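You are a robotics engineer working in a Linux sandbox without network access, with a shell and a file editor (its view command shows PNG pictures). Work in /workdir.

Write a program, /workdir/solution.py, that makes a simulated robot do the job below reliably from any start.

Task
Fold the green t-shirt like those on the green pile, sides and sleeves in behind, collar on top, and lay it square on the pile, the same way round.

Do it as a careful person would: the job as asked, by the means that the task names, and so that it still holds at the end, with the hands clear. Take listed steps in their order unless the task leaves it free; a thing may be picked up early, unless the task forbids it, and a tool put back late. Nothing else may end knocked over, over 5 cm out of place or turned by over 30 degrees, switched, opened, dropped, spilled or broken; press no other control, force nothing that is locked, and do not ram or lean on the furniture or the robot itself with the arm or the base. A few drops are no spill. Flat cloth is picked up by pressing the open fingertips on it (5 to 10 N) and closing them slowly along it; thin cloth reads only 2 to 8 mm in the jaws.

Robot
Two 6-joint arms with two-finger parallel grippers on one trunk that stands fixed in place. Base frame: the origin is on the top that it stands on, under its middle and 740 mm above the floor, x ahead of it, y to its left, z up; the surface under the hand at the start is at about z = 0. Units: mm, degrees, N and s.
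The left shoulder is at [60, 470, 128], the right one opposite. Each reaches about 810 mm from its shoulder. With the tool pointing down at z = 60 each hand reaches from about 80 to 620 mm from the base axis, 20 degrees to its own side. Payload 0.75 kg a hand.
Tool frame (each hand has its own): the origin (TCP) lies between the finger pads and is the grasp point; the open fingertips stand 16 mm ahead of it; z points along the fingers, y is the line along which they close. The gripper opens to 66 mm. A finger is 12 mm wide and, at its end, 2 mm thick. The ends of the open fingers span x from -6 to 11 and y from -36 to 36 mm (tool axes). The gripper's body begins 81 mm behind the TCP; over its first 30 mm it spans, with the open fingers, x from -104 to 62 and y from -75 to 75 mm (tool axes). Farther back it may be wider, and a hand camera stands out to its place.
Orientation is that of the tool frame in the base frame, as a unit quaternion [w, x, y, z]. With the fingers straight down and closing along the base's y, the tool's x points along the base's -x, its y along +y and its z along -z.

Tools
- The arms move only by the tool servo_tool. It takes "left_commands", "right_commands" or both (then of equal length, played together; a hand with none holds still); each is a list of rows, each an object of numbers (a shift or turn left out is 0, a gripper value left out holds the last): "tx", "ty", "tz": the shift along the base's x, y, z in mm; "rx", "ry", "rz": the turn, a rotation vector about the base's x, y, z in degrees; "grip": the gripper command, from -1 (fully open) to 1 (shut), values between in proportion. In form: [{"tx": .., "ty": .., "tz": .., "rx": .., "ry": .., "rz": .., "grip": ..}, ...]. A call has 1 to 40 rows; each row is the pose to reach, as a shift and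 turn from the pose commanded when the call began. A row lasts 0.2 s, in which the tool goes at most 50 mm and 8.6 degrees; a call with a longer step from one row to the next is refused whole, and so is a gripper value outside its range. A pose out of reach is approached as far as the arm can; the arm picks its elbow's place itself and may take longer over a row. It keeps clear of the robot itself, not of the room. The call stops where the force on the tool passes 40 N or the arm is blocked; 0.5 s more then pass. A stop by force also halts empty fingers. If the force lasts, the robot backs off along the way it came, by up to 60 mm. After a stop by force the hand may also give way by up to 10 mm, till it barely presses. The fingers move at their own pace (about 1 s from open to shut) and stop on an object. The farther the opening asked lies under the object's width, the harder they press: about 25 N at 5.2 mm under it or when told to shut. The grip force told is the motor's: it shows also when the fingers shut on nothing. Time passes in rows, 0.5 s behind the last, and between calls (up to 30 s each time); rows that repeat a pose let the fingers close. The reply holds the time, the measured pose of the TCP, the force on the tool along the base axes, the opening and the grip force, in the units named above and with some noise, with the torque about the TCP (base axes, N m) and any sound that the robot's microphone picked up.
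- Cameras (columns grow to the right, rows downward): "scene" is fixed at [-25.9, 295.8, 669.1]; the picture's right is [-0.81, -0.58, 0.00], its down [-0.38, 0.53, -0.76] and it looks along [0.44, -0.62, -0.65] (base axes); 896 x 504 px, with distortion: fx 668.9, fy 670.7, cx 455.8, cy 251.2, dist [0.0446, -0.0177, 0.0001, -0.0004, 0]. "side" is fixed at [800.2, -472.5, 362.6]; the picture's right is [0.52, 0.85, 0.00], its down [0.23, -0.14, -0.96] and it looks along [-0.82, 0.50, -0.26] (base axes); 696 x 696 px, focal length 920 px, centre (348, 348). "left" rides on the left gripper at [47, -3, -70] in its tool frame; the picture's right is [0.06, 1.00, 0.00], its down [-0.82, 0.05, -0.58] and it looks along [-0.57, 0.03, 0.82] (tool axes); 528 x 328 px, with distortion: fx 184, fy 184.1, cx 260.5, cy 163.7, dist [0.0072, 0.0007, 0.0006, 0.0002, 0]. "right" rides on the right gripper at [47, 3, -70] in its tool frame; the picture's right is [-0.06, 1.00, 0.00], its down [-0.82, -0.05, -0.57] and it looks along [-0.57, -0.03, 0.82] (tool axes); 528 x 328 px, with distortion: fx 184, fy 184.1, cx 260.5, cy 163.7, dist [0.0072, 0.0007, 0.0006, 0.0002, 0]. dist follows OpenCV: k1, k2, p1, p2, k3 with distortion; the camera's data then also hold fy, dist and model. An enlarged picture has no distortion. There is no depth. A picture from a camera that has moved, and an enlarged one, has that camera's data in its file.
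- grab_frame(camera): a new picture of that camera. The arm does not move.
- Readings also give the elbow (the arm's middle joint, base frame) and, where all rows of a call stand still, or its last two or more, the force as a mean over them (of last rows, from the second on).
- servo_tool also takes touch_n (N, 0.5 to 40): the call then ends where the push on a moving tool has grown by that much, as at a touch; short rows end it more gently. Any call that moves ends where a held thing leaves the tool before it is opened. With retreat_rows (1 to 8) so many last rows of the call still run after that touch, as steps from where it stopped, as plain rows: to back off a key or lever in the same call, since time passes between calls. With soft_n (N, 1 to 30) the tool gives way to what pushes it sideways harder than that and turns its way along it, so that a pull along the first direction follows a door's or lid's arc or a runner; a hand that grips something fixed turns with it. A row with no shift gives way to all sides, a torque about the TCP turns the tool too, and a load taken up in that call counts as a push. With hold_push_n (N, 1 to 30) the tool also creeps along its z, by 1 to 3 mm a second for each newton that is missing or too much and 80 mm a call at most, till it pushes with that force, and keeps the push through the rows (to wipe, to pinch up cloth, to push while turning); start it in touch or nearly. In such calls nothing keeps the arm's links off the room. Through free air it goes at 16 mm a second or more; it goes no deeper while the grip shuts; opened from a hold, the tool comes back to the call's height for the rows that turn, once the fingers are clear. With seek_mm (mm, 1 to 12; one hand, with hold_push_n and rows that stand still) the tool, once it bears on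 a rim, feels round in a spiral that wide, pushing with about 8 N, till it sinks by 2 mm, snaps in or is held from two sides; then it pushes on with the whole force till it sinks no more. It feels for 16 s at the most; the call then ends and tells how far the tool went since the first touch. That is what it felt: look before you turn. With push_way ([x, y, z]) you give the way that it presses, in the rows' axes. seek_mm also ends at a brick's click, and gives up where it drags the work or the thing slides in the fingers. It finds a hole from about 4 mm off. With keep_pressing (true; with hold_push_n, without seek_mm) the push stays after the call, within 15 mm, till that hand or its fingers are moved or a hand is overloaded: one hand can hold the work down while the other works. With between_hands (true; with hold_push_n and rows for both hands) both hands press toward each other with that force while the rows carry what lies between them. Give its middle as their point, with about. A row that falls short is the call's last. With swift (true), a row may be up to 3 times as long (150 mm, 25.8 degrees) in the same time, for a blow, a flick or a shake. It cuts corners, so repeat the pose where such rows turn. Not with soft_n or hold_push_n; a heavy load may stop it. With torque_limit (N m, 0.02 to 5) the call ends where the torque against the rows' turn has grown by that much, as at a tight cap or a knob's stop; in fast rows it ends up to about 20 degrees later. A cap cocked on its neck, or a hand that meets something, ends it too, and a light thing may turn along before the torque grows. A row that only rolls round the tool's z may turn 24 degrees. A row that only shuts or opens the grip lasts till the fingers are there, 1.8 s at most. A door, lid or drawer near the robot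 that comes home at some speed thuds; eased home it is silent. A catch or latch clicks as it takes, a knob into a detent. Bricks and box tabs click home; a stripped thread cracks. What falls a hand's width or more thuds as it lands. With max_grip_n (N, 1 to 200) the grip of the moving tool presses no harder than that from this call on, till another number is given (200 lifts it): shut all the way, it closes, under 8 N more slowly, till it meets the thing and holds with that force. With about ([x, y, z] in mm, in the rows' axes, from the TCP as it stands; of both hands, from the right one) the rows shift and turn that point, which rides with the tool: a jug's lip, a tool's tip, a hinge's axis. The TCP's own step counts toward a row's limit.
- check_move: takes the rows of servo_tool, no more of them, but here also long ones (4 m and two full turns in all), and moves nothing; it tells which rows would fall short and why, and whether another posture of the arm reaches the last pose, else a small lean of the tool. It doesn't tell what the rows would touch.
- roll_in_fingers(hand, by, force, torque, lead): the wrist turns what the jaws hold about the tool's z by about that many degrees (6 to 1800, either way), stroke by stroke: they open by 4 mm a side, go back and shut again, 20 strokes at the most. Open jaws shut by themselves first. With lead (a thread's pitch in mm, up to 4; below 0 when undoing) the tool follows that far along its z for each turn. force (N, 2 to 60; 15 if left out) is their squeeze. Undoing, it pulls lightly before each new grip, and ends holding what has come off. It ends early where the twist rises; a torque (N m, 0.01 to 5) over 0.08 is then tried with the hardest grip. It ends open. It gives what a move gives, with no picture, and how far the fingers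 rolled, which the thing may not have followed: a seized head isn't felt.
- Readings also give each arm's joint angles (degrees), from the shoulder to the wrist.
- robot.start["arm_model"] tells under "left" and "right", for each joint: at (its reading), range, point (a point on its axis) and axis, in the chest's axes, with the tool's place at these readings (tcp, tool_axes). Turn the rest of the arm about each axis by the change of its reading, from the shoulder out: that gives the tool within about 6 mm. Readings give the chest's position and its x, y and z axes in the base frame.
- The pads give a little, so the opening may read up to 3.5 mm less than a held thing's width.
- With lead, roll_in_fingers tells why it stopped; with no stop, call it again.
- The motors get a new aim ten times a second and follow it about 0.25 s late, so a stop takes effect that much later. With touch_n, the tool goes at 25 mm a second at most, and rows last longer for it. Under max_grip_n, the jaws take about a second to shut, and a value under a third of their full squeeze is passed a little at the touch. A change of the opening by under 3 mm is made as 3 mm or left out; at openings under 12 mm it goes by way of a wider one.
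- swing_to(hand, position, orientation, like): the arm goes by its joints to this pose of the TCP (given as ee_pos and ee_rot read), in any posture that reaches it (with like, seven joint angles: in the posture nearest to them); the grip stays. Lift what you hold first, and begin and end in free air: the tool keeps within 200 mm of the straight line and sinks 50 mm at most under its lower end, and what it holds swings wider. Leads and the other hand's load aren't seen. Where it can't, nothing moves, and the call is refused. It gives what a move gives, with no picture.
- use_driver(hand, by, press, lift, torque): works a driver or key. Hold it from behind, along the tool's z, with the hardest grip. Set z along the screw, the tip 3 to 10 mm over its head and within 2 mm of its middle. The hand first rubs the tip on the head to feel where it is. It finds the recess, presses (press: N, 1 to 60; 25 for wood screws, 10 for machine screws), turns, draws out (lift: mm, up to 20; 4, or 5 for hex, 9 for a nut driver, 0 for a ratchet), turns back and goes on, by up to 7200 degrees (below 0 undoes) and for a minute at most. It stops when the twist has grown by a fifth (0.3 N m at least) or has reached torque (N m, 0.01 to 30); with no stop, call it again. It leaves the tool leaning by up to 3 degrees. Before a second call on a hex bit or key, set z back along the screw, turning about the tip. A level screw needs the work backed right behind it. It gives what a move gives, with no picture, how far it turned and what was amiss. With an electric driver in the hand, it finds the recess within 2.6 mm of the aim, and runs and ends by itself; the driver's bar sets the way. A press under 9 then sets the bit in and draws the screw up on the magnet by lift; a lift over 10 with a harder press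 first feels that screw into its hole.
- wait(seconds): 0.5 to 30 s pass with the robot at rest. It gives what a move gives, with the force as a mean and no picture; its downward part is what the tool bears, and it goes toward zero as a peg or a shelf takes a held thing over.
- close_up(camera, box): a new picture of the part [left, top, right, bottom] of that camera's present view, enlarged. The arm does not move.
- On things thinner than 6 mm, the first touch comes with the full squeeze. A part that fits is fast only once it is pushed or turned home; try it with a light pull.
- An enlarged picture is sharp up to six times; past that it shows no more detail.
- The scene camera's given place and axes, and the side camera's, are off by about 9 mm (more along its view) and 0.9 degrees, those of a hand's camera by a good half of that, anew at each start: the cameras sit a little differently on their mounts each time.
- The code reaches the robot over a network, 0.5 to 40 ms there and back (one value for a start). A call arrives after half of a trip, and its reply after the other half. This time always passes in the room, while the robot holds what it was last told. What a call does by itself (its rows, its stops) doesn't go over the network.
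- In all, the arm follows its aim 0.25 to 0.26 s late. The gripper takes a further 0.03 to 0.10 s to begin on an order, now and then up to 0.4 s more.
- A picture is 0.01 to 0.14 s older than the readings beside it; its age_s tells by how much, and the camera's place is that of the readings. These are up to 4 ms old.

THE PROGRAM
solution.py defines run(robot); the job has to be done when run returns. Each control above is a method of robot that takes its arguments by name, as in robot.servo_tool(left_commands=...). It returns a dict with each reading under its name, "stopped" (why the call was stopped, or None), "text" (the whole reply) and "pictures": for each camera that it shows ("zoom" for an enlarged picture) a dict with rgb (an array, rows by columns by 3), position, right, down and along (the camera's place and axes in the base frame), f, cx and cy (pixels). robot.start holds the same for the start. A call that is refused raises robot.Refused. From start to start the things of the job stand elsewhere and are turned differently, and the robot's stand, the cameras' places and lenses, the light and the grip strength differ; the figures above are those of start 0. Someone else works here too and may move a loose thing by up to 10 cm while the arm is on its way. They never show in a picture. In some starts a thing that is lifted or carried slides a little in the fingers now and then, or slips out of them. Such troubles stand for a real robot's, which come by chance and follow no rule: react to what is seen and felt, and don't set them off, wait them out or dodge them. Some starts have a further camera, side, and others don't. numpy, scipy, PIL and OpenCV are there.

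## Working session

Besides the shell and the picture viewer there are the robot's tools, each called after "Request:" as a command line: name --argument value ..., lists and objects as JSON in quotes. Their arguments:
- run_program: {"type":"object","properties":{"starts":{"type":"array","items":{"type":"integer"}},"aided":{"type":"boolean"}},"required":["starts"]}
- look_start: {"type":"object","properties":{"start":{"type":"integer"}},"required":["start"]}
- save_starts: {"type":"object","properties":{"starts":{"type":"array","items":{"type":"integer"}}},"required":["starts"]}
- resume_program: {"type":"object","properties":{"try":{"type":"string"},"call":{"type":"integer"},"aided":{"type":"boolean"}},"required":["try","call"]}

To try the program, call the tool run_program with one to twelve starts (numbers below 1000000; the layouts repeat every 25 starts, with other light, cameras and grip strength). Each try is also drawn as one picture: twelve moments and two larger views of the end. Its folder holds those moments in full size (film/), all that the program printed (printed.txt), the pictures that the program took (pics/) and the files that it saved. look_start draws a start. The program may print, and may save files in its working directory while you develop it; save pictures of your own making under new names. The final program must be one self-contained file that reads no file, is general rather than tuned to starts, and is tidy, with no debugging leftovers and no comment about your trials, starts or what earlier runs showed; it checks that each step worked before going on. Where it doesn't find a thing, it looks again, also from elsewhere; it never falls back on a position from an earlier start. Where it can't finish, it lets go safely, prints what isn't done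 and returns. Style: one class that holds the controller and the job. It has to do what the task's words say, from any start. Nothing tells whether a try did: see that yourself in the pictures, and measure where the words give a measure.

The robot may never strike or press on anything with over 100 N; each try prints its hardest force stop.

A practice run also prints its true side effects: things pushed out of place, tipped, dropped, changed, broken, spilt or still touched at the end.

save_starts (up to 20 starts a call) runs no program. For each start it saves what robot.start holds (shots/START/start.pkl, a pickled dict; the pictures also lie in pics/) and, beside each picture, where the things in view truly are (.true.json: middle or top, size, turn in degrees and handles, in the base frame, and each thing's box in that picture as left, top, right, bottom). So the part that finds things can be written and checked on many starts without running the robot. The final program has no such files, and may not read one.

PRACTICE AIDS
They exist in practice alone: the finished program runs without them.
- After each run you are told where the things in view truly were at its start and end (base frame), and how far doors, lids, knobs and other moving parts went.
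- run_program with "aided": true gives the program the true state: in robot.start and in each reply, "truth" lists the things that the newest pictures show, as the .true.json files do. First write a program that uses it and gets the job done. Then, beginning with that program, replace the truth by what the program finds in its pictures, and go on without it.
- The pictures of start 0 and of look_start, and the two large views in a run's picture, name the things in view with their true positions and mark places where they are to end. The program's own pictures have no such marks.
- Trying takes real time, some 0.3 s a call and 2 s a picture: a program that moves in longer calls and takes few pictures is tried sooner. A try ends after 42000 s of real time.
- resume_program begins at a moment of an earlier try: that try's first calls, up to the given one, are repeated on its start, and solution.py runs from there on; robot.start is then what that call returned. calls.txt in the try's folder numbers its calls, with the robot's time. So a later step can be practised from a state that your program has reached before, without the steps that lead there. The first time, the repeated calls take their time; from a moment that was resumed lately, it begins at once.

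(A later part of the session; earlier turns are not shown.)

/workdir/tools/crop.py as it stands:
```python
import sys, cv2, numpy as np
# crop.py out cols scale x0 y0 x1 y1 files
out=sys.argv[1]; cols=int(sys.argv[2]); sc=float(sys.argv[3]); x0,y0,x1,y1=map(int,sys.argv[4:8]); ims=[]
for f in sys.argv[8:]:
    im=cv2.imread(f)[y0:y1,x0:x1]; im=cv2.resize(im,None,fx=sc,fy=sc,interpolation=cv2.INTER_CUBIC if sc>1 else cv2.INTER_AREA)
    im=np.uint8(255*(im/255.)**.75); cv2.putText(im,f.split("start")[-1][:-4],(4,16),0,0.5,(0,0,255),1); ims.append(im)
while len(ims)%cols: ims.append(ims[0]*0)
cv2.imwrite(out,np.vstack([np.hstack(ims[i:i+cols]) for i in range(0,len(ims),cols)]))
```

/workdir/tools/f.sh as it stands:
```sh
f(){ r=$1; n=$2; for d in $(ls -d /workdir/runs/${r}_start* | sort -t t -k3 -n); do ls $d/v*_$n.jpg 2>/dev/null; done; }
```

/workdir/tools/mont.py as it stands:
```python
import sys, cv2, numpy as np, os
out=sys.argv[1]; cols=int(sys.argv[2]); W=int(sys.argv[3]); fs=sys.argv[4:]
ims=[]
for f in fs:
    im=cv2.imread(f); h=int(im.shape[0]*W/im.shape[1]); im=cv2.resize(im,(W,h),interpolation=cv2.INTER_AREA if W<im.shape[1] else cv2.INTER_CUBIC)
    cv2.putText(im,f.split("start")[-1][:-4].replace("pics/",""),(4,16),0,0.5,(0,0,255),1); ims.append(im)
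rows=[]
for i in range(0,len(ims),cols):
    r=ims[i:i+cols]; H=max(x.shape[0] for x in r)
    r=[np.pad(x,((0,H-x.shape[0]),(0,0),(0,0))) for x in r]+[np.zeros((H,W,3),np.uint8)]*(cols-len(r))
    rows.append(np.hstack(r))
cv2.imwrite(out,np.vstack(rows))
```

View /workdir/view/a.jpg

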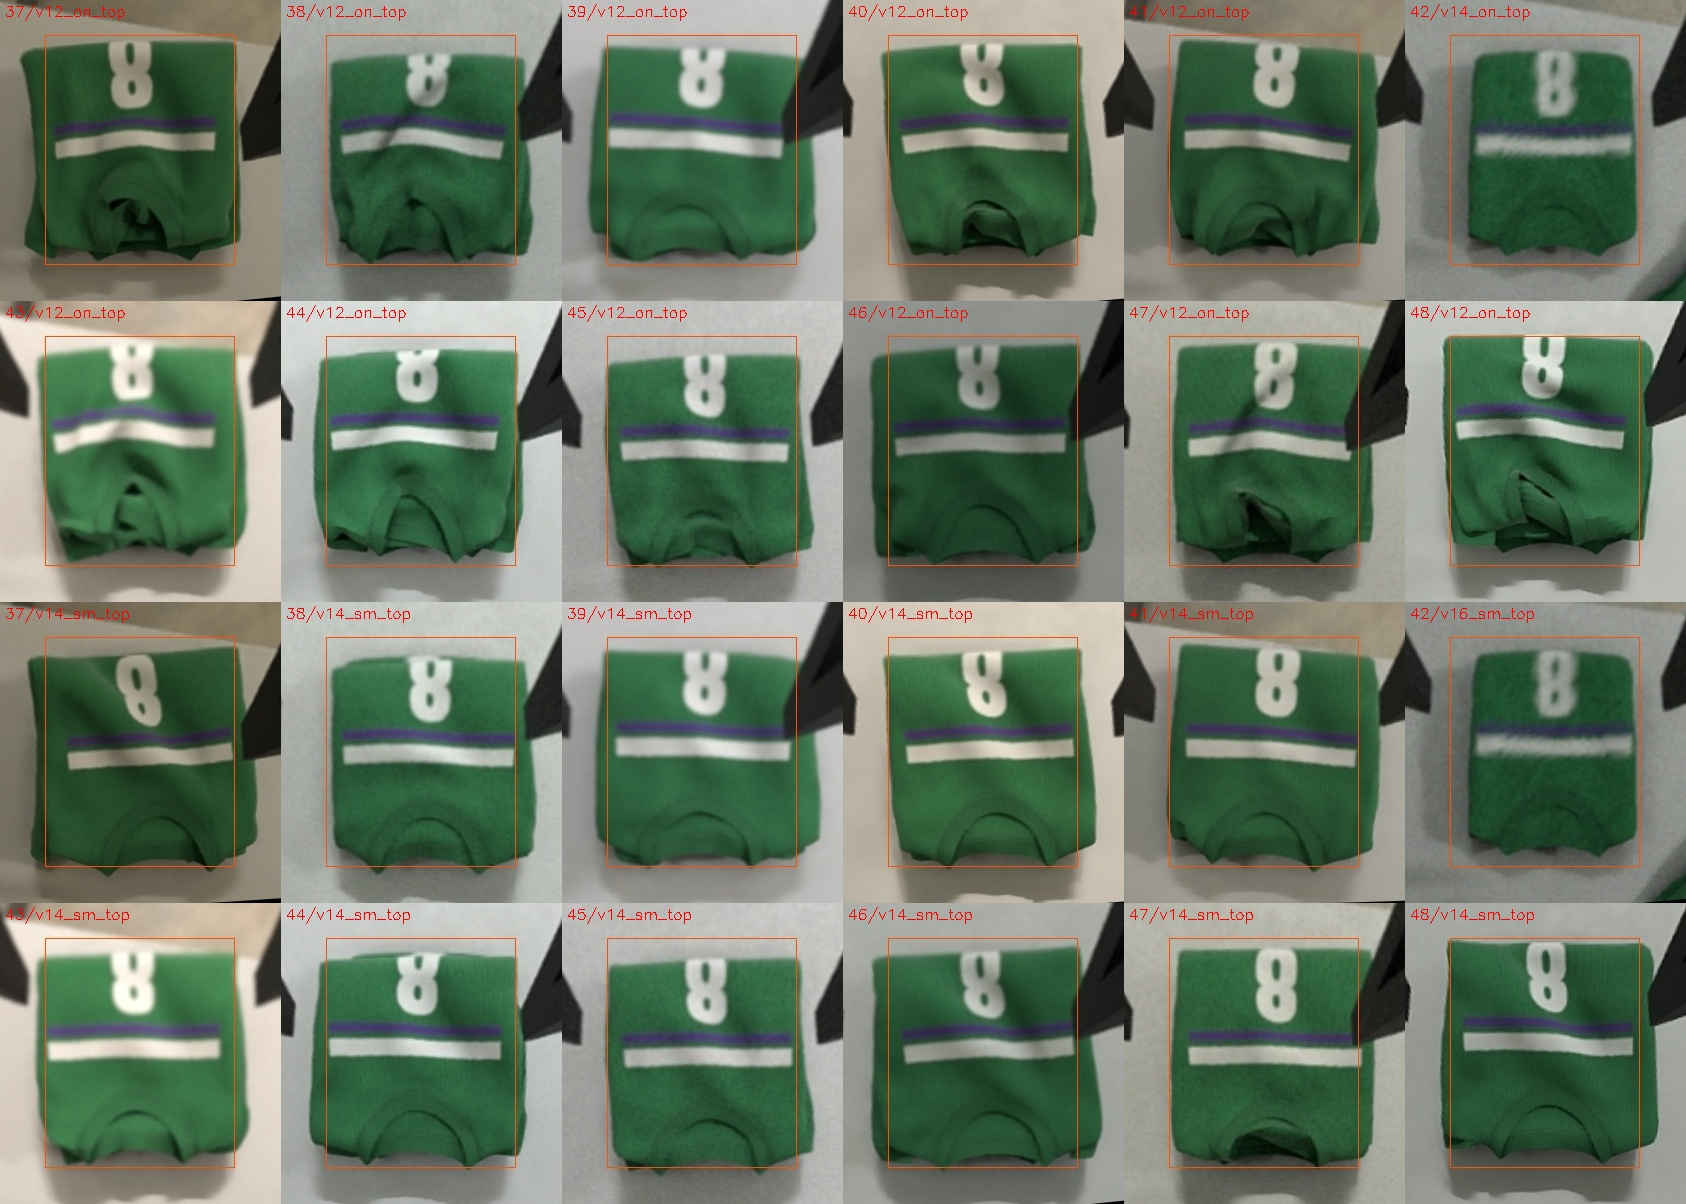

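View /workdir/view/b.jpg

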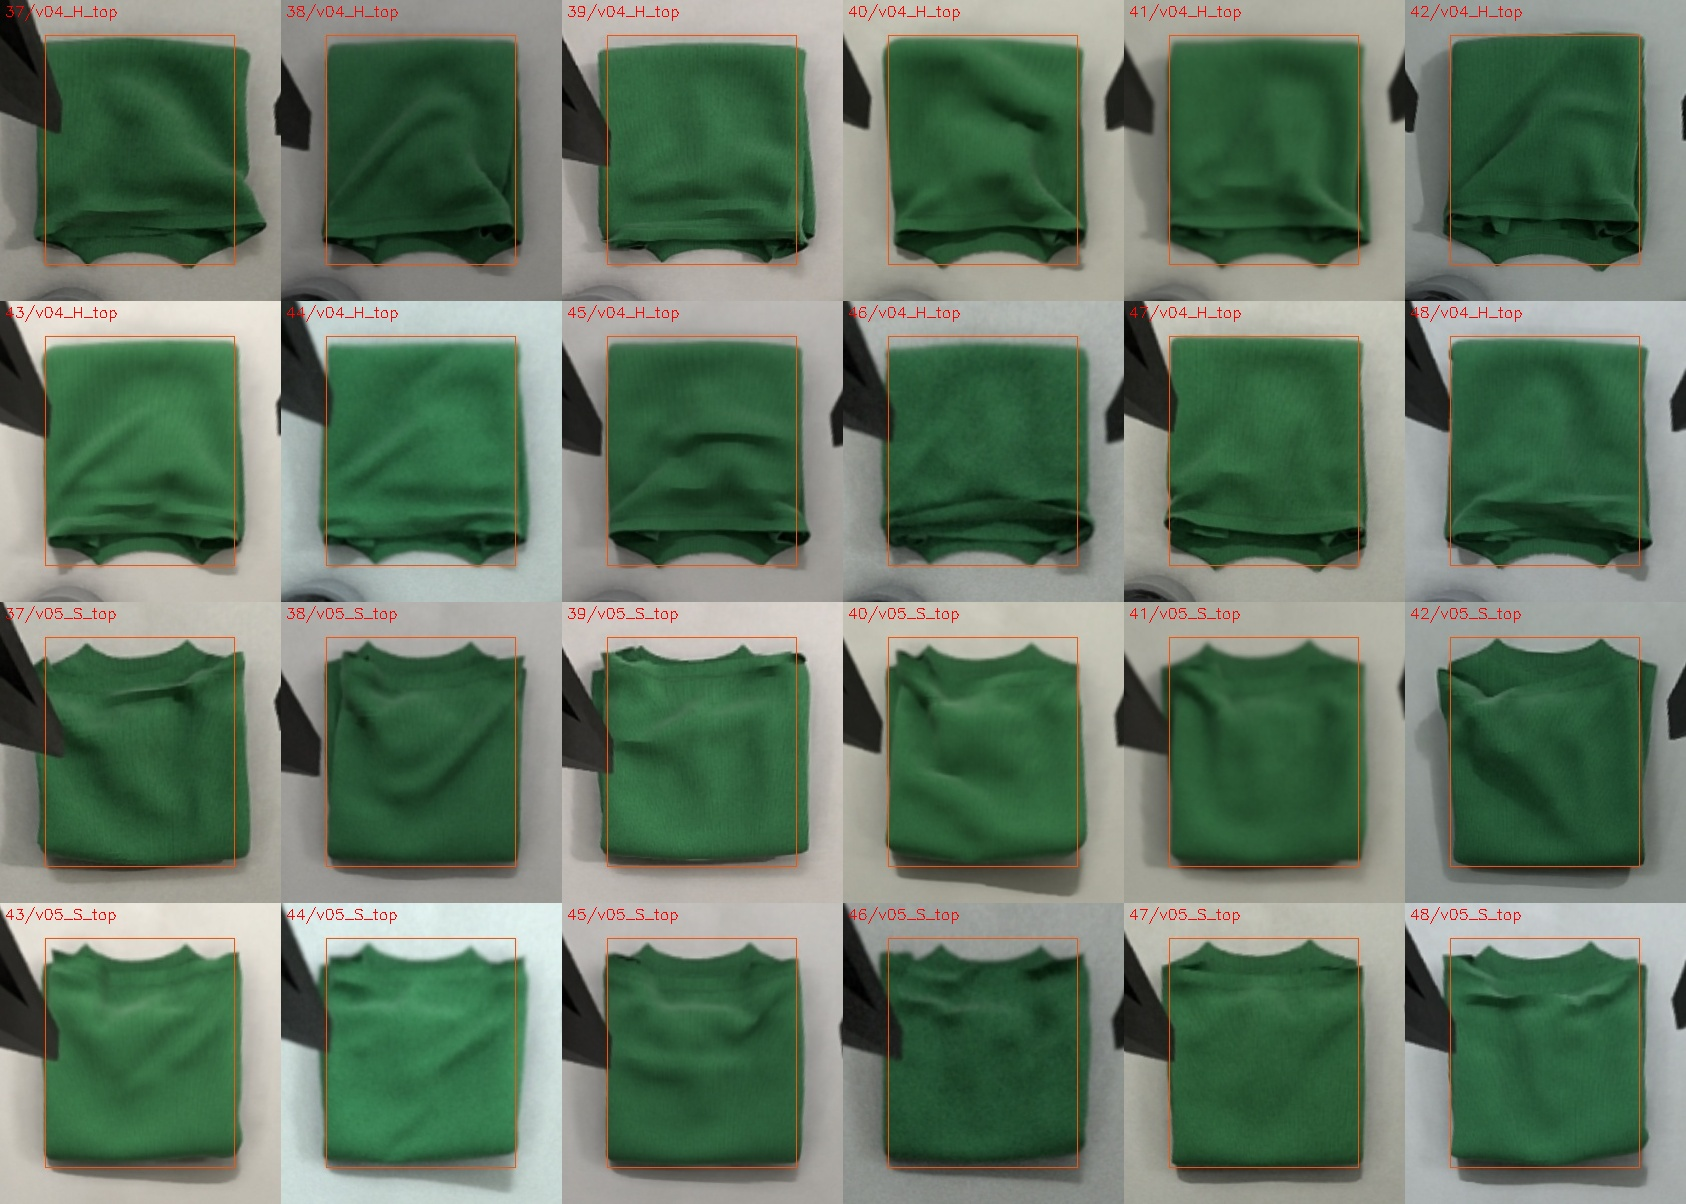

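```bash
cd /workdir && for d in runs/016_start*; do echo $d $(grep "BOX \(R\|H\|S\|on\|sm\|end\)" $d/log.txt | sed 's/\[.*\]//; s/fill.*//; s/BOX//'); grep widths $d/log.txt; done; grep -h TEXT runs/016_start*/log.txt | cut -c1-200; sed -n '/BOX H/,/TRUTH hang/p' runs/016_start42/log.txt | grep -v "TRUTH\|PILE" | cut -c1-190 | head -40
```

```text
runs/016_start37 R -3.7 L 460.4 W 207.7 H -2.7 L 231.2 W 208.4 S -5.0 L 228.2 W 208.7 on 10.5 L 222.0 W 207.0 sm 10.5 L 224.0 W 213.0 end 11.5 L 230.0 W 211.0
  widths [205.6 203.6 203.4 201.4 199.6 205.6 209.3 209.1 213.  215.1 217.  221.5 221.5]
runs/016_start38 R 2.0 L 455.0 W 184.1 H 1.0 L 227.3 W 192.3 S -2.0 L 223.6 W 194.4 on 10.0 L 210.2 W 194.6 sm 9.0 L 219.4 W 197.3 end -22.5 L 222.0 W 197.8
  widths [199.5 197.  191.3 185.3 183.1 183.1 183.3 185.1 185.4 187.4 189.3 191.3 192.9]
runs/016_start39 R 3.3 L 451.6 W 193.3 H 0.8 L 220.2 W 208.1 S -4.0 L 217.5 W 208.2 on 9.0 L 215.7 W 217.6 sm 7.5 L 217.8 W 216.4 end -4.0 L 220.0 W 211.5
  widths [207.  203.2 197.4 191.2 183.3 187.2 189.4 189.6 193.1 197.2 197.3 201.1 201.4]
runs/016_start40 R -3.7 L 473.2 W 183.2 H -3.7 L 230.0 W 193.0 S 0.0 L 222.0 W 197.0 on 13.5 L 220.3 W 197.9 sm 13.5 L 225.3 W 197.2 end -18.5 L 223.4 W 202.8
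  widths [193.3 189.3 187.1 183.1 181.2 183.1 181.3 179.3 181.3 183.3 183.3 185.3 183.5]
runs/016_start41 R 1.3 L 452.0 W 187.4 H -0.7 L 230.5 W 196.9 S -6.0 L 226.9 W 199.3 on 6.0 L 215.9 W 206.2 sm 4.0 L 221.3 W 207.6 end 13.0 L 222.1 W 204.0
  widths [199.1 195.1 191.1 187.1 181.2 183.  183.1 185.  187.  189.  191.1 193.1 193.1]
runs/016_start42 R -0.0 L 463.8 W 186.9 H 1.5 L 238.7 W 194.0 S -41.5 L 232.0 W 199.0 S -43.0 L 234.5 W 199.4 S -42.0 L 234.0 W 199.0 on 10.0 L 207.4 W 164.9 sm 5.5 L 206.3 W 165.0 end 4.0 L 204.8 W 165.2
  widths [199.  195.  193.  185.  183.  183.  183.  186.9 185.  187.  189.1 192.9 191. ]
runs/016_start43 R -2.5 L 454.4 W 189.1 H -2.5 L 224.0 W 195.0 S -2.5 L 219.8 W 196.9 on 14.0 L 213.6 W 196.3 sm 11.0 L 213.4 W 203.6 end 7.0 L 214.0 W 203.0
  widths [193.  193.1 189.1 185.1 185.  187.  187.  187.1 187.1 189.1 193.1 195.1 193. ]
runs/016_start44 R 0.1 L 453.6 W 186.7 H 1.6 L 221.1 W 200.6 S 0.0 L 220.0 W 201.0 on 10.5 L 211.9 W 203.3 sm 9.5 L 214.0 W 210.0 end -32.0 L 218.0 W 205.0
  widths [199.  197.2 191.1 185.2 181.2 183.  181.1 183.  183.2 187.  189.1 191.1 191.1]
runs/016_start45 R -1.0 L 463.1 W 186.5 H -2.0 L 225.2 W 192.9 S -0.5 L 223.8 W 195.8 on 12.5 L 216.2 W 193.6 sm 11.5 L 216.7 W 195.2 end -2.5 L 218.0 W 194.1
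  widths [189.1 189.  187.  185.  183.1 187.  185.  185.  187.  189.  191.  197.  195. ]
runs/016_start46 R -0.6 L 458.0 W 197.0 H 0.4 L 220.7 W 202.9 S -1.0 L 219.9 W 206.1 on 10.5 L 220.4 W 211.8 sm 9.5 L 220.0 W 219.0 end -11.0 L 224.1 W 216.1
  widths [201. 199. 195. 193. 191. 193. 195. 197. 197. 199. 205. 203. 207.]
runs/016_start47 R 1.6 L 463.2 W 187.1 H 4.1 L 235.6 W 193.1 S -5.0 L 232.3 W 195.3 on 9.0 L 222.0 W 195.0 sm 8.0 L 220.7 W 199.4 end 0.5 L 225.8 W 195.7
  widths [195.  191.2 189.2 183.1 179.2 183.1 183.1 183.1 185.1 187.1 191.  193.1 193.1]
runs/016_start48 R -1.1 L 459.9 W 190.0 H -1.1 L 228.0 W 193.0 S -4.0 L 225.7 W 193.8 on 10.0 L 222.0 W 204.0 sm 10.0 L 224.0 W 213.0 end -18.5 L 224.7 W 208.8
  widths [203.  201.  195.1 191.  187.  187.  187.  185.1 187.  189.  193.  193.1 193. ]
   TEXT left hand out of reach, approached as far as the arm can: row 13 (row 13: joint 5 at its end (1 is at the shoulder); short by 3.0 mm and 1.0 degrees)
   TEXT left hand out of reach, approached as far as the arm can: row 12 (row 12: joint 5 at its end (1 is at the shoulder); short by 3.0 mm and 1.0 degrees)
   TEXT left hand out of reach, approached as far as the arm can: row 13 (row 13: joint 5 at its end (1 is at the shoulder); short by 3.0 mm and 1.0 degrees)
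   TEXT left hand out of reach, approached as far as the arm can: row 2 (row 2: the arm is stretched; short by 8.0 mm and 3.0 degrees)
   TEXT left hand out of reach, approached as far as the arm can: row 13 (row 13: joint 5 at its end (1 is at the shoulder); short by 4.0 mm and 2.0 degrees)
   TEXT right hand out of reach, approached as far as the arm can: row 8 (row 8: joint 4 at its end (1 is at the shoulder); short by 28.0 mm and 8.0 degrees)
   TEXT left hand out of reach, approached as far as the arm can: row 12 (row 12: joint 5 at its end (1 is at the shoulder); short by 7.0 mm and 3.0 degrees)
   TEXT left hand out of reach, approached as far as the arm can: row 13 (row 13: joint 5 at its end (1 is at the shoulder); short by 6.0 mm and 2.0 degrees)
BOX H [181.5 -96.5] 1.5 L 238.7 W 194.0 fill 0.92 top 43.0
t=118.3 n=6 r want [112.2 -98.3  35.    1.5   0.    0. ] err [-0.9  1.8  7.2 -0.3 -0.   0.9] F [0.5, 0.6, 1.3] w 66.0 0.2 j [ 0 58 82] 
t=119.4 n=3 r want [112.2 -98.3  12.    1.5  -0.    0. ] err [-1.1 -0.9  0.6  0.1 -0.1  0.2] F [-0.3, 1.6, 2.0] w 66.0 0.1 j [ 0 53 81] 
t=120.5 n=3 r want [112.2 -98.3  12.    1.5  -0.   -0. ] err [-0.7 -1.1 -5.9  0.2  0.1  0.2] F [0.0, 1.4, 2.3] w 66.0 0.0 j [ 0 52 81] 
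t=125.9 n=24 r want [ 327.2 -129.2    5.1  182.     0.     0. ] err [-4.1 -7.6 -2.9 -0.8 -1.  -1.1] F [-3.0, -4.5, 1.4] w 66.0 0.1 j [   0   59 -129] 
t=127.0 n=3 r want [ 323.1 -136.8   97.2  181.2   -1.    -1.1] err [ -0.3   2.9 -12.5   0.5  -0.7  -0.9] F [0.9, -0.6, -2.5] w 66.0 0.1 j [   0   74 -129] 
t=132.3 n=24 r want [ 210. -135.  245.    0.  -10.    0.] err [ 4.8  3.6  5.1  0.5 -2.8 -3.5] F [-0.5, -0.7, -2.2] w 66.0 0.0 j [ 10 108  63] 
t=135.2 n=6 r want [207.4 -77.3 245.  -41.5  -7.5   6.6] err [-0.7 -2.2  5.6  0.3  1.4 -0.8] F [-0.8, -3.0, -1.8] w 66.0 0.1 j [  8  96 108] 
BOX S [ 242.8 -112.7] -41.5 L 232.0 W 199.0 fill 0.948 top 43.0
t=142.0 n=26 r want [ 292.3 -156.4   35.   138.5    0.     0. ] err [-3.4  1.1  5.1 -0.2 -1.1 -1.5] F [0.7, 0.6, 2.8] w 66.0 0.1 j [  0  62 -83] 
t=142.9 n=2 r want [ 292.3 -156.4   12.   138.5    0.     0. ] err [ 0.1  0.  -0.4  0.4  0.  -0.1] F [0.7, 1.0, 1.3] w 66.0 0.1 j [  0  55 -85] 
t=144.0 n=3 r want [ 292.3 -156.4   12.   138.5   -0.     0. ] err [ 0.2 -0.4 -6.   0.4  0.   0. ] F [-0.2, 0.6, 1.9] w 66.0 0.2 j [  0  54 -85] 
t=147.0 n=12 r want [ 323.9 -129.2    5.   182.     0.     0. ] err [ 0.9 -7.1 -3.7 -0.4 -0.8 -0.5] F [-2.1, -3.6, 0.4] w 66.0 0.0 j [   0   58 -130] 
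t=148.1 n=3 r want [ 324.8 -136.4   96.3  181.6   -0.8   -0.5] err [ -1.    1.2 -11.2   0.4  -0.5  -0.9] F [-1.0, -0.3, -2.3] w 66.0 0.1 j [   0   73 -130] 
t=153.5 n=24 r want [ 210. -135.  245.    0.  -10.    0.] err [ 4.3  3.4  4.6  0.5 -2.3 -3.9] F [-0.1, 0.0, -2.5] w 66.0 0.0 j [  9 108  63] 
t=156.2 n=6 r want [207.5 -77.3 245.  -41.5  -7.5   6.6] err [-1.5 -0.8  3.7 -0.1  1.3 -0.5] F [0.5, -0.3, -0.4] w 66.0 0.0 j [  8  96 109] 
BOX S [ 242.8 -112.9] -43.0 L 234.5 W 199.4 fill 0.935 top 43.0
t=162.8 n=25 r want [ 292.  -158.8   35.   137.     0.     0. ] err [-3.5  1.2  7.9  0.2 -0.7 -1.6] F [-0.8, 1.2, 1.1] w 66.0 0.0 j [ -1  62 -82] 
t=163.9 n=3 r want [ 292.  -158.8   12.   137.     0.     0. ] err [ 0.7 -0.7  0.2  0.2 -0.1  0.1] F [-0.1, 1.0, 0.5] w 66.0 0.0 j [  0  55 -83] 
t=165.1 n=3 r want [ 292.  -158.8   12.   137.    -0.     0. ] err [ 0.5 -0.9 -5.9  0.2  0.1  0.1] F [-0.2, 0.9, 1.6] w 66.0 0.0 j [  0  53 -83] 
t=168.0 n=12 r want [ 325.1 -129.2    5.1  182.     0.     0. ] err [ 0.5 -7.  -3.6 -0.7 -0.9 -0.3] F [-3.1, -4.7, -0.3] w 66.0 0.0 j [   0   58 -130] 
t=169.1 n=3 r want [ 325.6 -136.2   96.6  181.3   -0.9   -0.3] err [ -1.3   0.5 -12.7   0.4  -0.9  -1.3] F [0.1, -0.4, -1.7] w 66.0 0.1 j [   0   73 -130] 
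t=174.4 n=24 r want [ 210. -135.  245.   -0.  -10.   -0.] err [ 5.   5.6  5.1  0.9 -2.6 -4.1] F [0.4, -0.6, -3.7] w 66.0 0.0 j [  9 108  63] 
t=177.2 n=6 r want [208.1 -78.7 245.  -40.5  -7.6   6.5] err [-0.6  1.1  4.3  0.1  1.3 -0.5] F [2.2, 4.4, 2.3] w 66.0 0.1 j [  8  96 108] 
BOX S [ 242.8 -112.5] -42.0 L 234.0 W 199.0 fill 0.941 top 43.0
t=180.6 n=9 r want [ 300. -420.  280.   20.    0.    0.] err [-2.2 -0.4  6.1 -0.6 -2.3  1.2] F [1.8, 0.5, 0.2] w 66.0 0.0 j [  2 105  -8] 
t=182.1 n=4 l want [318.4 297.2 268.    6.5  -9.9  -1.1] err [-0.7  2.9  0.  -0.3  0.2  0.9] F [-3.0, 3.3, -2.7] w 66.0 0.0 j [  2 109  38] 
BOX pile [365.5 302. ] 5.5 L 224.2 W 178.8 fill 0.717 top 43.0
t=186.5 n=14 l want [353.6 425.8  70.  -84.5   1.4 -14.9] err [-0.2 -1.8  6.5 -0.4 -1.2 -0.5] F [0.8, 0.3, 1.3] w 66.0 0.1 j [ 14  63 -95] 
t=187.8 n=3 l want [353.6 425.8   8.  -84.5   1.4 -14.9] err [-1.4  0.6 -2.   0.7  0.   0. ] F [1.1, 0.2, 1.7] w 66.0 0.0 j [  18   48 -100] 
t=188.7 n=2 l want [356.3 396.9   8.  -84.5   1.4 -14.9] err [-3.7  2.5 -2.3 -0.7 -0.3  0. ] F [-3.3, 2.0, 1.8] w 66.0 0.1 j [ 18  47 -96] 
t=189.8 n=3 l want [361.1 349.9   8.  -84.7   1.4 -14.9] err [-1.9  0.7 -1.1  0.5 -0.2  0.1] F [-4.2, 2.9, 2.3] w 66.0 0.1 j [ 17  45 -86] 
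t=191.2 n=4 l want [367.2 287.1   8.  -84.8   1.3 -14.9] err [ 1.9  2.1 -0.7 -0.2 -0.2  0.3] F [-4.0, 3.1, 0.4] w 66.0 0.0 j [ 16  45 -75] 
t=192.3 n=3 l want [371.6 240.    8.  -85.    1.3 -14.9] err [ 1.8 -0.5 -0.9  0.1 -0.   0. ] F [-2.4, 3.3, 0.7] w 66.0 0.0 j [ 15  45 -67] 
t=193.6 n=4 l want [367.8 283.9 140.  -85.    1.3 -14.9] err [-2.1 -5.5 -6.5 -0.9 -1.   0.1] F [0.4, 1.2, -2.4] w 66.0 0.1 j [ 11  68 -66] 
t=196.5 n=12 l want [332.1 140.8 268.    5.  -10.   -0.9] err [ 8.4  1.9  3.5 -0.3 -0.1  3.1] F [-5.7, 5.3, -3.8] w 66.0 0.1 j [  3 122  55] 
BOX pile [389.8 145.6] 9.0 L 222.0 W 177.9 fill 0.721 top 43.0
t=200.1 n=10 l want [364.6 -80.4  33.  -42.    1.1 -12.9] err [-1.6  2.4  0.7  0.7 -0.4 -0.4] F [0.9, -1.2, 2.0] w 61.9 0.0 j [ 3 79 18] 
t=200.1 n=10 r want [ 228.  -232.2   33.   -42.     3.7    4.1] err [-0.6 -2.9  4.2  0.3  0.3 -1.1] F [0.8, 0.7, 1.6] w 61.9 0.1 j [ -2  48 100] 
t=201.2 n=3 l want [364.6 -80.4   7.  -42.   -3.7  -4.1] err [-2.6  3.  12.2 -0.2  2.5 -5.4] F [-1.0, 1.6, 0.2] w 61.9 0.2 j [ 3 92 18] 
```

```bash
cd /workdir && for n in 37 40 44; do sed -n '/BOX sm/,$p' runs/016_start$n/log.txt | grep -v "TRUTH" | cut -c1-170; done; for d in runs/016_start*; do grep "PILE" $d/log.txt | sed 's/, \[189.0, 229.0, 21.0\]//g; s/\.0//g; s/PILE//' | tail -4 | tr '\n' ' '; echo; done;  . tools/f.sh; python tools/mont.py view/a.jpg 4 420 $(f 016 laid_side | head -4) $(f 016 sm_side | head -4)
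```

```text
BOX sm [395.7 142.6] 10.5 L 224.0 W 213.0 fill 0.795 top 39.0
t=207.4 n=10 r want [ 300. -420.  280.   20.    0.    0.] err [-2.2  0.1  3.2  0.6 -0.2 -0.8] F [0.3, 0.5, -0.9] w 66.1 0.0 j [ -5 101  -8] 
t=211.1 n=14 l want [426.3  21.7  70.  -79.5   6.1   3.9] err [-3.4  2.5 -4.8 -0.1 -2.   0.4] F [-7.8, 9.1, -2.6] w 65.8 0.0 j [ -4  95 -27] 
t=212.3 n=3 l want [426.3  21.7   8.  -79.5   3.6   7. ] err [ 0.6  1.7  1.7 -0.3  0.1 -0.5] F [-6.0, 8.9, 0.0] w 65.8 0.1 j [ -5  92 -26] 
t=213.3 n=2 l want [421.   50.2   8.  -79.5  -0.8  12.5] err [-6.9 -7.6 -0.2 -0.4  0.6  0. ] F [-6.5, 7.7, -1.0] w 65.8 0.1 j [ -5 100 -27] 
t=214.4 n=3 l want [415.8  80.8   8.  -79.2  -2.8  14.7] err [ 1.3  1.9 -9.3 -0.2 -0.9  0.7] F [6.8, -9.3, -0.7] w 65.8 0.1 j [ -5  96 -29] 
t=216.0 n=4 l want [408.5 121.6   8.  -78.8  -2.9  14.7] err [-0.5 -1.5  5.2 -0.1  0.2 -0.4] F [6.0, -8.6, 0.7] w 65.8 0.0 j [ -5  86 -29] 
t=217.1 n=3 l want [402.9 152.2   8.  -78.5  -3.   14.7] err [-0.9 -5.7  7.  -0.2  0.5 -1. ] F [3.6, -7.8, 4.9] w 65.8 0.1 j [ -6  81 -29] 
t=218.5 n=4 l want [411.7 109.1 140.  -78.5  -3.   14.7] err [ 7.5 12.2 -0.5  1.5 -0.3  0.8] F [-6.4, 7.2, -1.9] w 65.8 0.1 j [ -7 113 -31] 
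t=221.5 n=12 l want [341.6 236.2 288.   11.5  -9.8  -2. ] err [ 1.6 -8.2 -1.9 -0.9 -0.1  2.1] F [5.3, -3.5, 3.6] w 65.8 0.1 j [  9 114  50] 
BOX end [378.  252.8] 11.5 L 230.0 W 211.0 fill 0.773 top 39.0
  PILE end [([384.0, 252.0, 31.0], 7.0, [189.0, 229.0, 21.0]), ([385.0, 238.0, 10.0], 8.0, [189.0, 229.0, 21.0])]
t=224.1 n=5 l want [300. 400. 280. -20.   0.   0.] err [ 0.   3.3  8.4  0.6 -0.6 -1.2] F [2.9, -1.4, 2.7] w 65.8 0.2 j [  4 104  -4] 
BOX sm [264.9 140.5] 13.5 L 225.3 W 197.2 fill 0.747 top 43.0
t=207.6 n=10 r want [ 300. -420.  280.   20.    0.    0.] err [ 4.6 -0.5  3.1  0.7  0.7 -1.3] F [0.3, -0.3, -2.6] w 65.9 0.1 j [ -1 102 -10] 
t=211.0 n=14 l want [291.4  20.4  70.  -81.   -2.3  14.8] err [-1.1  6.4 -6.7  0.  -1.8  1. ] F [3.7, -5.0, 1.1] w 65.7 0.0 j [ -4 104 -18] 
t=212.1 n=3 l want [291.4  20.4   8.  -81.   -2.3  14.8] err [ 3.4 -1.4  7.  -0.1  0.  -0.6] F [0.8, 0.7, 1.3] w 65.7 0.0 j [ -5  95 -18] 
t=213.1 n=2 l want [286.9  49.1   8.  -81.   -2.3  14.8] err [ -4.3  -2.1 -10.9  -0.1   0.    0.3] F [3.3, -7.5, -0.9] w 65.8 0.4 j [ -6  87 -17] 
t=214.4 n=4 l want [269.6 102.3   8.  -88.5  -0.4  15. ] err [-2.7 -3.8  4.8 -0.1 -0.  -0. ] F [1.8, -6.3, 0.4] w 65.7 0.0 j [ -7  79 -24] 
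t=215.9 n=5 l want [257.6 175.9   8.  -98.5   2.2  14.8] err [-0.6 -4.5  9.2 -0.4  0.1 -1.2] F [1.2, -6.2, 4.1] w 65.7 0.0 j [-10  69 -34] 
t=217.3 n=4 l want [ 257.1  231.9    8.  -106.     4.1   14.4] err [  0.3 -19.1  13.2   0.1   1.6  -3.6] F [-1.6, -14.1, 20.2] w 65.3 0.0 j [-13  61 -41] 
t=218.6 n=4 l want [ 244.9  189.6  140.  -106.     4.1   14.4] err [  5.5  28.3 -22.8   0.6  -2.3   5. ] F [0.9, 0.7, -1.3] w 65.7 0.1 j [-12  88 -44] 
t=221.6 n=12 l want [249.  336.  292.  -16.   -9.6   2.8] err [-0.4 -2.7  4.  -0.7  0.4  2.1] F [0.0, 0.0, -2.2] w 65.7 0.0 j [  0 116  18] 
BOX end [282.3 321.7] -18.5 L 223.4 W 202.8 fill 0.764 top 43.0
  PILE end [([282.0, 324.0, 31.0], -20.0, [189.0, 229.0, 21.0]), ([281.0, 300.0, 10.0], -18.0, [189.0, 229.0, 21.0])]
t=223.6 n=2 l want [300. 400. 280. -20.   0.   0.] err [-0.  -2.3  4.   0.4  0.1 -0.7] F [2.8, -0.7, 2.2] w 65.7 0.0 j [  0 105  -4] 
BOX sm [297.2 151.8] 9.5 L 214.0 W 210.0 fill 0.748 top 39.0
t=201.3 n=10 r want [ 300. -420.  280.   20.    0.    0.] err [ 2.   0.7  2.9  0.5 -0.1 -1.1] F [-0.2, -0.3, -2.6] w 66.0 0.0 j [ -3 102  -5] 
t=204.6 n=14 l want [329.6  25.2  70.  -80.5  -2.5  14.8] err [-0.5  2.2  1.9  0.3 -1.1 -0.2] F [0.1, -1.7, 1.4] w 66.0 0.1 j [ -2 109 -23] 
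t=205.7 n=3 l want [329.6  25.2   8.  -80.5  -2.5  14.8] err [-0.7  0.7  0.  -0.3 -0.3  0.2] F [0.2, -1.4, 2.3] w 66.0 0.1 j [ -2  98 -23] 
t=206.7 n=2 l want [324.8  53.8   8.  -80.5  -2.5  14.8] err [-6.  -5.9 -5.7 -0.3  0.   0.2] F [4.2, -9.9, 2.5] w 66.0 0.0 j [ -2  90 -22] 
t=208.0 n=4 l want [300.7 114.9   8.  -93.    0.8  15. ] err [ 0.1  3.  -2.4  0.3 -0.6  0.8] F [2.1, -5.0, -1.6] w 66.0 0.1 j [ -6  78 -33] 
t=209.3 n=4 l want [ 290.1  201.8    8.  -109.6    5.    14.1] err [ 1.   0.3  4.2  0.  -0.5 -0.6] F [1.7, -4.4, -2.2] w 66.0 0.0 j [-10  65 -49] 
t=210.8 n=4 l want [ 298.7  266.9    8.  -122.     7.9   12.7] err [ 0.7 -0.5  2.2  0.2 -0.2 -0.7] F [2.0, -4.4, -1.4] w 66.0 0.0 j [-14  56 -64] 
t=212.1 n=4 l want [ 275.4  229.6  140.  -122.     7.9   12.7] err [ 2.5  4.6 -6.   0.3  0.   1. ] F [0.7, 0.9, -2.3] w 66.0 0.1 j [-12  82 -64] 
t=215.1 n=12 l want [317.  372.6 288.  -32.   -8.5   5.3] err [ 0.4 -3.9  6.8 -1.   0.9  1.4] F [-3.0, 0.5, -2.8] w 66.0 0.1 j [ -1 116 -13] 
BOX end [350.9 360.9] -32.0 L 218.0 W 205.0 fill 0.749 top 39.0
  PILE end [([348.0, 353.0, 31.0], -33.0, [189.0, 229.0, 21.0]), ([350.0, 351.0, 10.0], -34.0, [189.0, 229.0, 21.0])]
t=217.2 n=3 l want [300. 400. 280. -20.   0.   0.] err [ 2.7 -0.5  1.8  0.1 -0.1  0.3] F [2.8, -1.2, 1.9] w 66.0 0.1 j [  2 105  -6] 
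   pile [([388, 244, 31], 13), ([386, 246, 10], 10)]    pile [([404, 143, 31], 9), ([402, 144, 10], 7)]    on [([404, 143, 31], 9), ([402, 144, 10], 7)]    end [([384, 252, 31], 7), ([385, 238, 10], 8)] 
   pile [([296, 381, 31], -18), ([301, 388, 10], -20)]    pile [([270, 147, 31], 8), ([269, 147, 10], 7)]    on [([270, 147, 31], 8), ([269, 147, 10], 7)]    end [([308, 391, 31], -24), ([304, 377, 10], -22)] 
   pile [([314, 266, 31], -2), ([316, 277, 10], -5)]    pile [([324, 141, 31], 9), ([320, 142, 10], 6)]    on [([323, 141, 31], 9), ([320, 142, 10], 6)]    end [([317, 291, 31], -4), ([318, 285, 10], -6)] 
   pile [([287, 329, 31], -16), ([292, 337, 10], -18)]    pile [([269, 146, 31], 9), ([268, 146, 10], 6)]    on [([269, 146, 31], 9), ([268, 146, 10], 6)]    end [([282, 324, 31], -20), ([281, 300, 10], -18)] 
   pile [([376, 331, 31], 18), ([374, 336, 10], 16)]    pile [([423, 142, 31], 8), ([421, 143, 10], 6)]    on [([423, 142, 31], 8), ([421, 143, 10], 6)]    end [([382, 352, 31], 17), ([384, 337, 10], 15)] 
   pile [([360, 307, 31], 6), ([358, 311, 10], 3)]    pile [([385, 149, 31], 9), ([383, 149, 10], 7)]    on [([385, 149, 31], 9), ([383, 149, 10], 7)]    end [([362, 313, 31], 4), ([361, 313, 10], 3)] 
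   pile [([400, 289, 31], 6), ([397, 294, 10], 4)]    pile [([422, 144, 31], 9), ([420, 143, 10], 7)]    on [([422, 143, 31], 9), ([420, 143, 10], 7)]    end [([403, 304, 31], 5), ([399, 297, 10], 4)] 
   pile [([350, 352, 31], -32), ([357, 354, 10], -35)]    pile [([304, 148, 31], 10), ([301, 147, 10], 7)]    on [([304, 148, 31], 10), ([301, 147, 10], 7)]    end [([348, 353, 31], -33), ([350, 351, 10], -34)] 
   pile [([320, 260, 31], -3), ([322, 271, 10], -6)]    pile [([325, 141, 31], 8), ([323, 142, 10], 6)]    on [([325, 141, 31], 8), ([323, 142, 10], 6)]    end [([322, 272, 31], -4), ([321, 271, 10], -4)] 
   pile [([261, 280, 31], -10), ([264, 293, 10], -13)]    pile [([265, 144, 31], 8), ([261, 145, 10], 5)]    on [([265, 144, 31], 8), ([261, 145, 10], 5)]    end [([272, 291, 31], -15), ([270, 292, 10], -13)] 
   pile [([338, 300, 31], 2), ([338, 307, 10], 0)]    pile [([362, 147, 31], 9), ([359, 146, 10], 7)]    on [([362, 147, 31], 9), ([359, 146, 10], 7)]    end [([352, 309, 31], 1), ([350, 306, 10], 0)] 
   pile [([325, 319, 31], -15), ([329, 327, 10], -18)]    pile [([314, 149, 31], 10), ([312, 149, 10], 7)]    on [([314, 149, 31], 10), ([312, 149, 10], 7)]    end [([323, 319, 31], -18), ([324, 318, 10], -18)] 
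```

View /workdir/view/a.jpg

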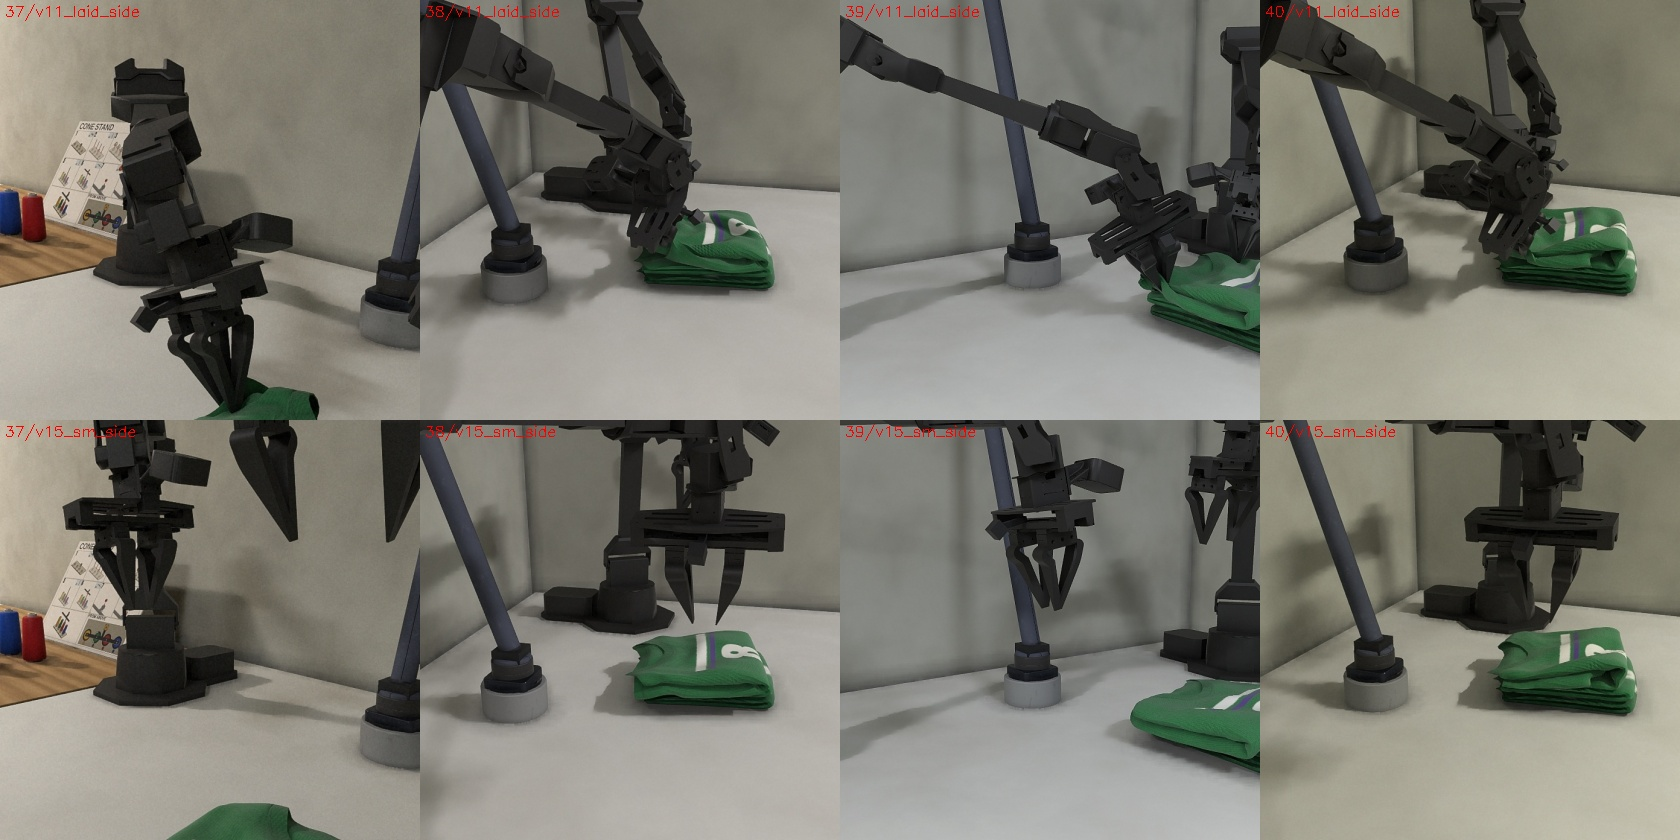

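```bash
cd /workdir && . tools/f.sh; python tools/mont.py view/a.jpg 12 140 $(f 016 R_top); python tools/crop.py view/b.jpg 6 0.5 120 0 580 521 $(f 016 L_top); python - <<'E'
import cv2,numpy as np
a=cv2.imread('view/a.jpg');b=cv2.imread('view/b.jpg');W=max(a.shape[1],b.shape[1])
cv2.imwrite('view/a.jpg',np.vstack([np.pad(x,((0,0),(0,W-x.shape[1]),(0,0))) for x in (a,b)]))
E
for n in 37 38 39 46; do sed -n '/BOX pile/,/BOX R/p' runs/016_start$n/log.txt | grep -v "PILE\|BOX\|TRUTH pile" | cut -c1-150 | sed -n '3,4p;8,9p;13,15p'; grep "TRUTH R" runs/016_start$n/log.txt; grep ^shirt runs/016_start$n/log.txt | cut -c1-175; done
```

```text
t=65.6 n=10 l want [205.4 121.4   6.   -0.1   0.    0. ] err [ 0.5  2.1 -5.1  0.1  0.2 -0. ] F [-1.3, 4.5, 8.3] w 2.3 33.1 j [ 2 52 68] 
t=66.8 n=3 l want [ 188.9 -127.3   14.    -0.1   -0.1  -40. ] err [ 4.4  8.1 -6.9  0.5  0.1  1.6] F [-2.1, 5.4, 1.9] w 2.0 32.9 j [30 22 52] 
t=75.6 n=9 r want [ 124.8 -100.3  284.    -0.1    0.     0. ] err [-0.3 -1.1 -2.4  0.8  0.7 -1.2] F [-0.6, -3.4, -4.2] w 66.1 0.0 j [ -5 103  80] 
refit [279.5 -96.6  -0.7] (np.float64(0.5677083333333334), 109)
t=83.2 n=10 r want [ 201.8 -317.4    6.    -0.7    0.     0. ] err [ 0.1 -2.9 -1.5 -0.2 -0.   0.2] F [0.3, -3.6, 6.4] w 2.0 32.3 j [-4 42 48] 
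t=84.5 n=3 r want [189.  -68.6  14.   -0.7  -0.3 -20. ] err [ 1.6 -8.1 -3.1  0.2 -0.5 -0.9] F [-0.7, -5.3, 1.4] w 1.7 31.7 j [-9 82 77] 
t=86.6 n=6 r want [189.2 -56.6  44.   -0.7  -0.3 -20. ] err [ 1.  -5.6 -2.   0.1 -0.3 -1. ] F [-0.7, -5.5, -0.7] w 35.7 0.0 j [-9 88 77] 
  TRUTH R [[509.0, -32.0, 13.0], [504.0, -173.0, 9.0], [169.0, -64.0, 25.0], [171.0, -92.0, 24.0]] [79.0, -78.0, 2.0] 38.0
shirt [ 279.8 -100.6   -0.1 -209.1    0.  -211.6   24.5 -218.3   41.4 -226.2   52.1 -212.2   69.5 -186.2  136.8 -157.3  194.6 -115.5  265.   -21.   204.2  -36.9  166.3  225.2 
t=65.9 n=10 l want [210.2 121.8   6.   -0.4   0.    0. ] err [-0.2  1.5 -2.5 -0.1  0.3 -0.3] F [-0.7, 3.1, 6.0] w 2.3 32.8 j [-5 51 65] 
t=67.0 n=3 l want [ 192.5 -129.5   14.    -0.4   -0.3  -40. ] err [-5.3 -0.1 -2.4 -0.1 -0.4  1.2] F [-0.6, 5.7, 1.2] w 2.0 33.1 j [21 22 52] 
t=75.7 n=9 r want [128.2 -99.7 284.   -0.4   0.    0. ] err [-0.2 -4.7 -1.4  0.3  1.  -1.4] F [-0.1, -4.3, -3.5] w 65.9 0.0 j [ -4 105  80] 
refit [283.6 -96.9  -0.5] (np.float64(0.5047169811320755), 107)
t=83.0 n=10 r want [ 207.3 -318.4    6.    -0.5    0.     0. ] err [ 0.  -4.6 -6.2 -0.3 -0.  -0.3] F [-0.5, -3.3, 4.3] w 1.6 32.6 j [-3 43 46] 
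t=84.3 n=3 r want [193.4 -66.9  14.   -0.5  -0.2 -20. ] err [ 2.5 -4.9  3.2  0.3 -0.4 -0.7] F [-1.0, -6.2, 0.9] w 1.6 33.1 j [-8 85 75] 
t=86.5 n=6 r want [193.5 -54.9  44.   -0.5  -0.2 -20. ] err [ 2.5 -4.7  1.5  0.3 -0.4 -1.1] F [-2.1, -6.4, 0.2] w 35.5 0.1 j [-8 92 75] 
  TRUTH R [[502.0, -50.0, 7.0], [507.0, -151.0, 8.0], [168.0, -67.0, 25.0], [156.0, -124.0, 26.0]] [79.0, -107.0, 2.0] 35.0
shirt [ 283.2 -100.8   -0.4 -209.3   -0.  -211.9   24.8 -218.9   41.5 -226.2   51.8 -212.5   70.1 -186.5  138.1 -158.   195.  -114.8  265.   -21.1  204.7  -37.5  166.7  227.7 
t=64.1 n=10 l want [212.9 125.5   6.    0.1   0.    0. ] err [ 1.4  1.1  1.   0.  -0.1 -0.3] F [-1.3, 3.7, 6.6] w 2.2 32.9 j [-2 51 62] 
t=65.3 n=3 l want [ 197.2 -121.9   14.     0.1    0.   -40. ] err [0.9 4.7 0.5 0.7 0.3 0.7] F [-2.4, 5.4, 4.8] w 1.8 33.0 j [26 20 48] 
t=74.2 n=9 r want [132.8 -95.8 284.    0.1   0.    0. ] err [ 1.1 -1.5 -3.1  0.4  0.9 -1.2] F [0.1, -4.2, -3.3] w 65.9 0.0 j [ -7 107  79] 
refit [286.7 -93.1   0.3] (np.float64(0.46919431279620855), 99)
t=81.7 n=10 r want [ 213.  -314.6    6.     0.3    0.     0. ] err [ 1.3 -4.5 -4.7 -0.4  0.2 -0. ] F [1.5, -3.4, 6.8] w 2.2 32.6 j [-6 45 46] 
t=83.0 n=3 r want [195.8 -67.3  14.    0.3   0.1 -20. ] err [-1.9 -5.7  3.5 -0.1 -0.4 -0.8] F [-1.9, -5.8, 0.3] w 2.2 32.7 j [-11  87  76] 
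t=85.2 n=6 r want [195.8 -55.3  44.    0.3   0.1 -20. ] err [ 1.4 -5.5  1.7 -0.6 -0.4 -1. ] F [0.9, -6.7, -0.6] w 36.4 0.2 j [-11  94  76] 
  TRUTH R [[500.0, -40.0, 13.0], [505.0, -146.0, 8.0], [151.0, -70.0, 26.0], [151.0, -109.0, 27.0]] [79.0, -116.0, 2.0] 33.0
shirt [ 287.8  -95.6    0.1 -209.     0.  -211.9   25.2 -218.    41.5 -225.8   52.3 -212.2   69.4 -186.   137.2 -157.3  194.3 -114.9  264.3  -21.4  203.6  -37.4  166.   224.8 
t=63.3 n=10 l want [207.1 120.    6.    0.3   0.    0. ] err [-0.9  2.  -3.8  0.   0.2 -0. ] F [-1.3, 3.9, 6.3] w 2.3 33.2 j [ 6 50 66] 
t=64.4 n=3 l want [ 192.3 -123.    14.     0.3    0.2  -40. ] err [ 1.6  5.9 -2.8  0.7  0.1  1.5] F [-1.6, 5.1, 1.4] w 2.2 33.2 j [34 20 51] 
t=73.1 n=9 r want [ 129.1 -100.3  284.     0.3    0.     0. ] err [-2.6 -0.5 -4.   0.9  0.8 -1.2] F [-1.0, -5.3, -2.9] w 66.0 0.1 j [ -4 105  82] 
refit [285.  -95.6  -0.6] (np.float64(0.4652173913043478), 107)
t=80.5 n=10 r want [ 206.9 -314.8    6.    -0.6    0.     0. ] err [-0.1 -2.7 -1.8  0.2  0.2  0.1] F [0.9, -2.5, 6.3] w 2.1 33.5 j [-3 44 49] 
t=81.8 n=3 r want [193.3 -71.7  14.   -0.6  -0.2 -20. ] err [  3.5 -10.8   0.7   0.4  -0.3  -1. ] F [-1.3, -7.2, 0.1] w 2.1 32.8 j [-9 84 78] 
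t=84.0 n=6 r want [193.4 -59.7  44.   -0.6  -0.2 -20. ] err [ 2.4 -7.   0.5  0.5 -0.2 -1.3] F [-1.7, -5.8, -0.1] w 36.1 0.1 j [-9 91 78] 
  TRUTH R [[508.0, -41.0, 8.0], [509.0, -171.0, 10.0], [161.0, -80.0, 32.0], [170.0, -100.0, 24.0]] [80.0, -96.0, 2.0] 32.0
shirt [ 284.1  -99.6    0.3 -208.8    0.  -210.7   25.  -217.9   41.9 -224.5   52.1 -211.    69.5 -185.1  136.1 -156.1  194.6 -116.4  263.2  -22.3  202.2  -39.1  165.2  222.9 
```

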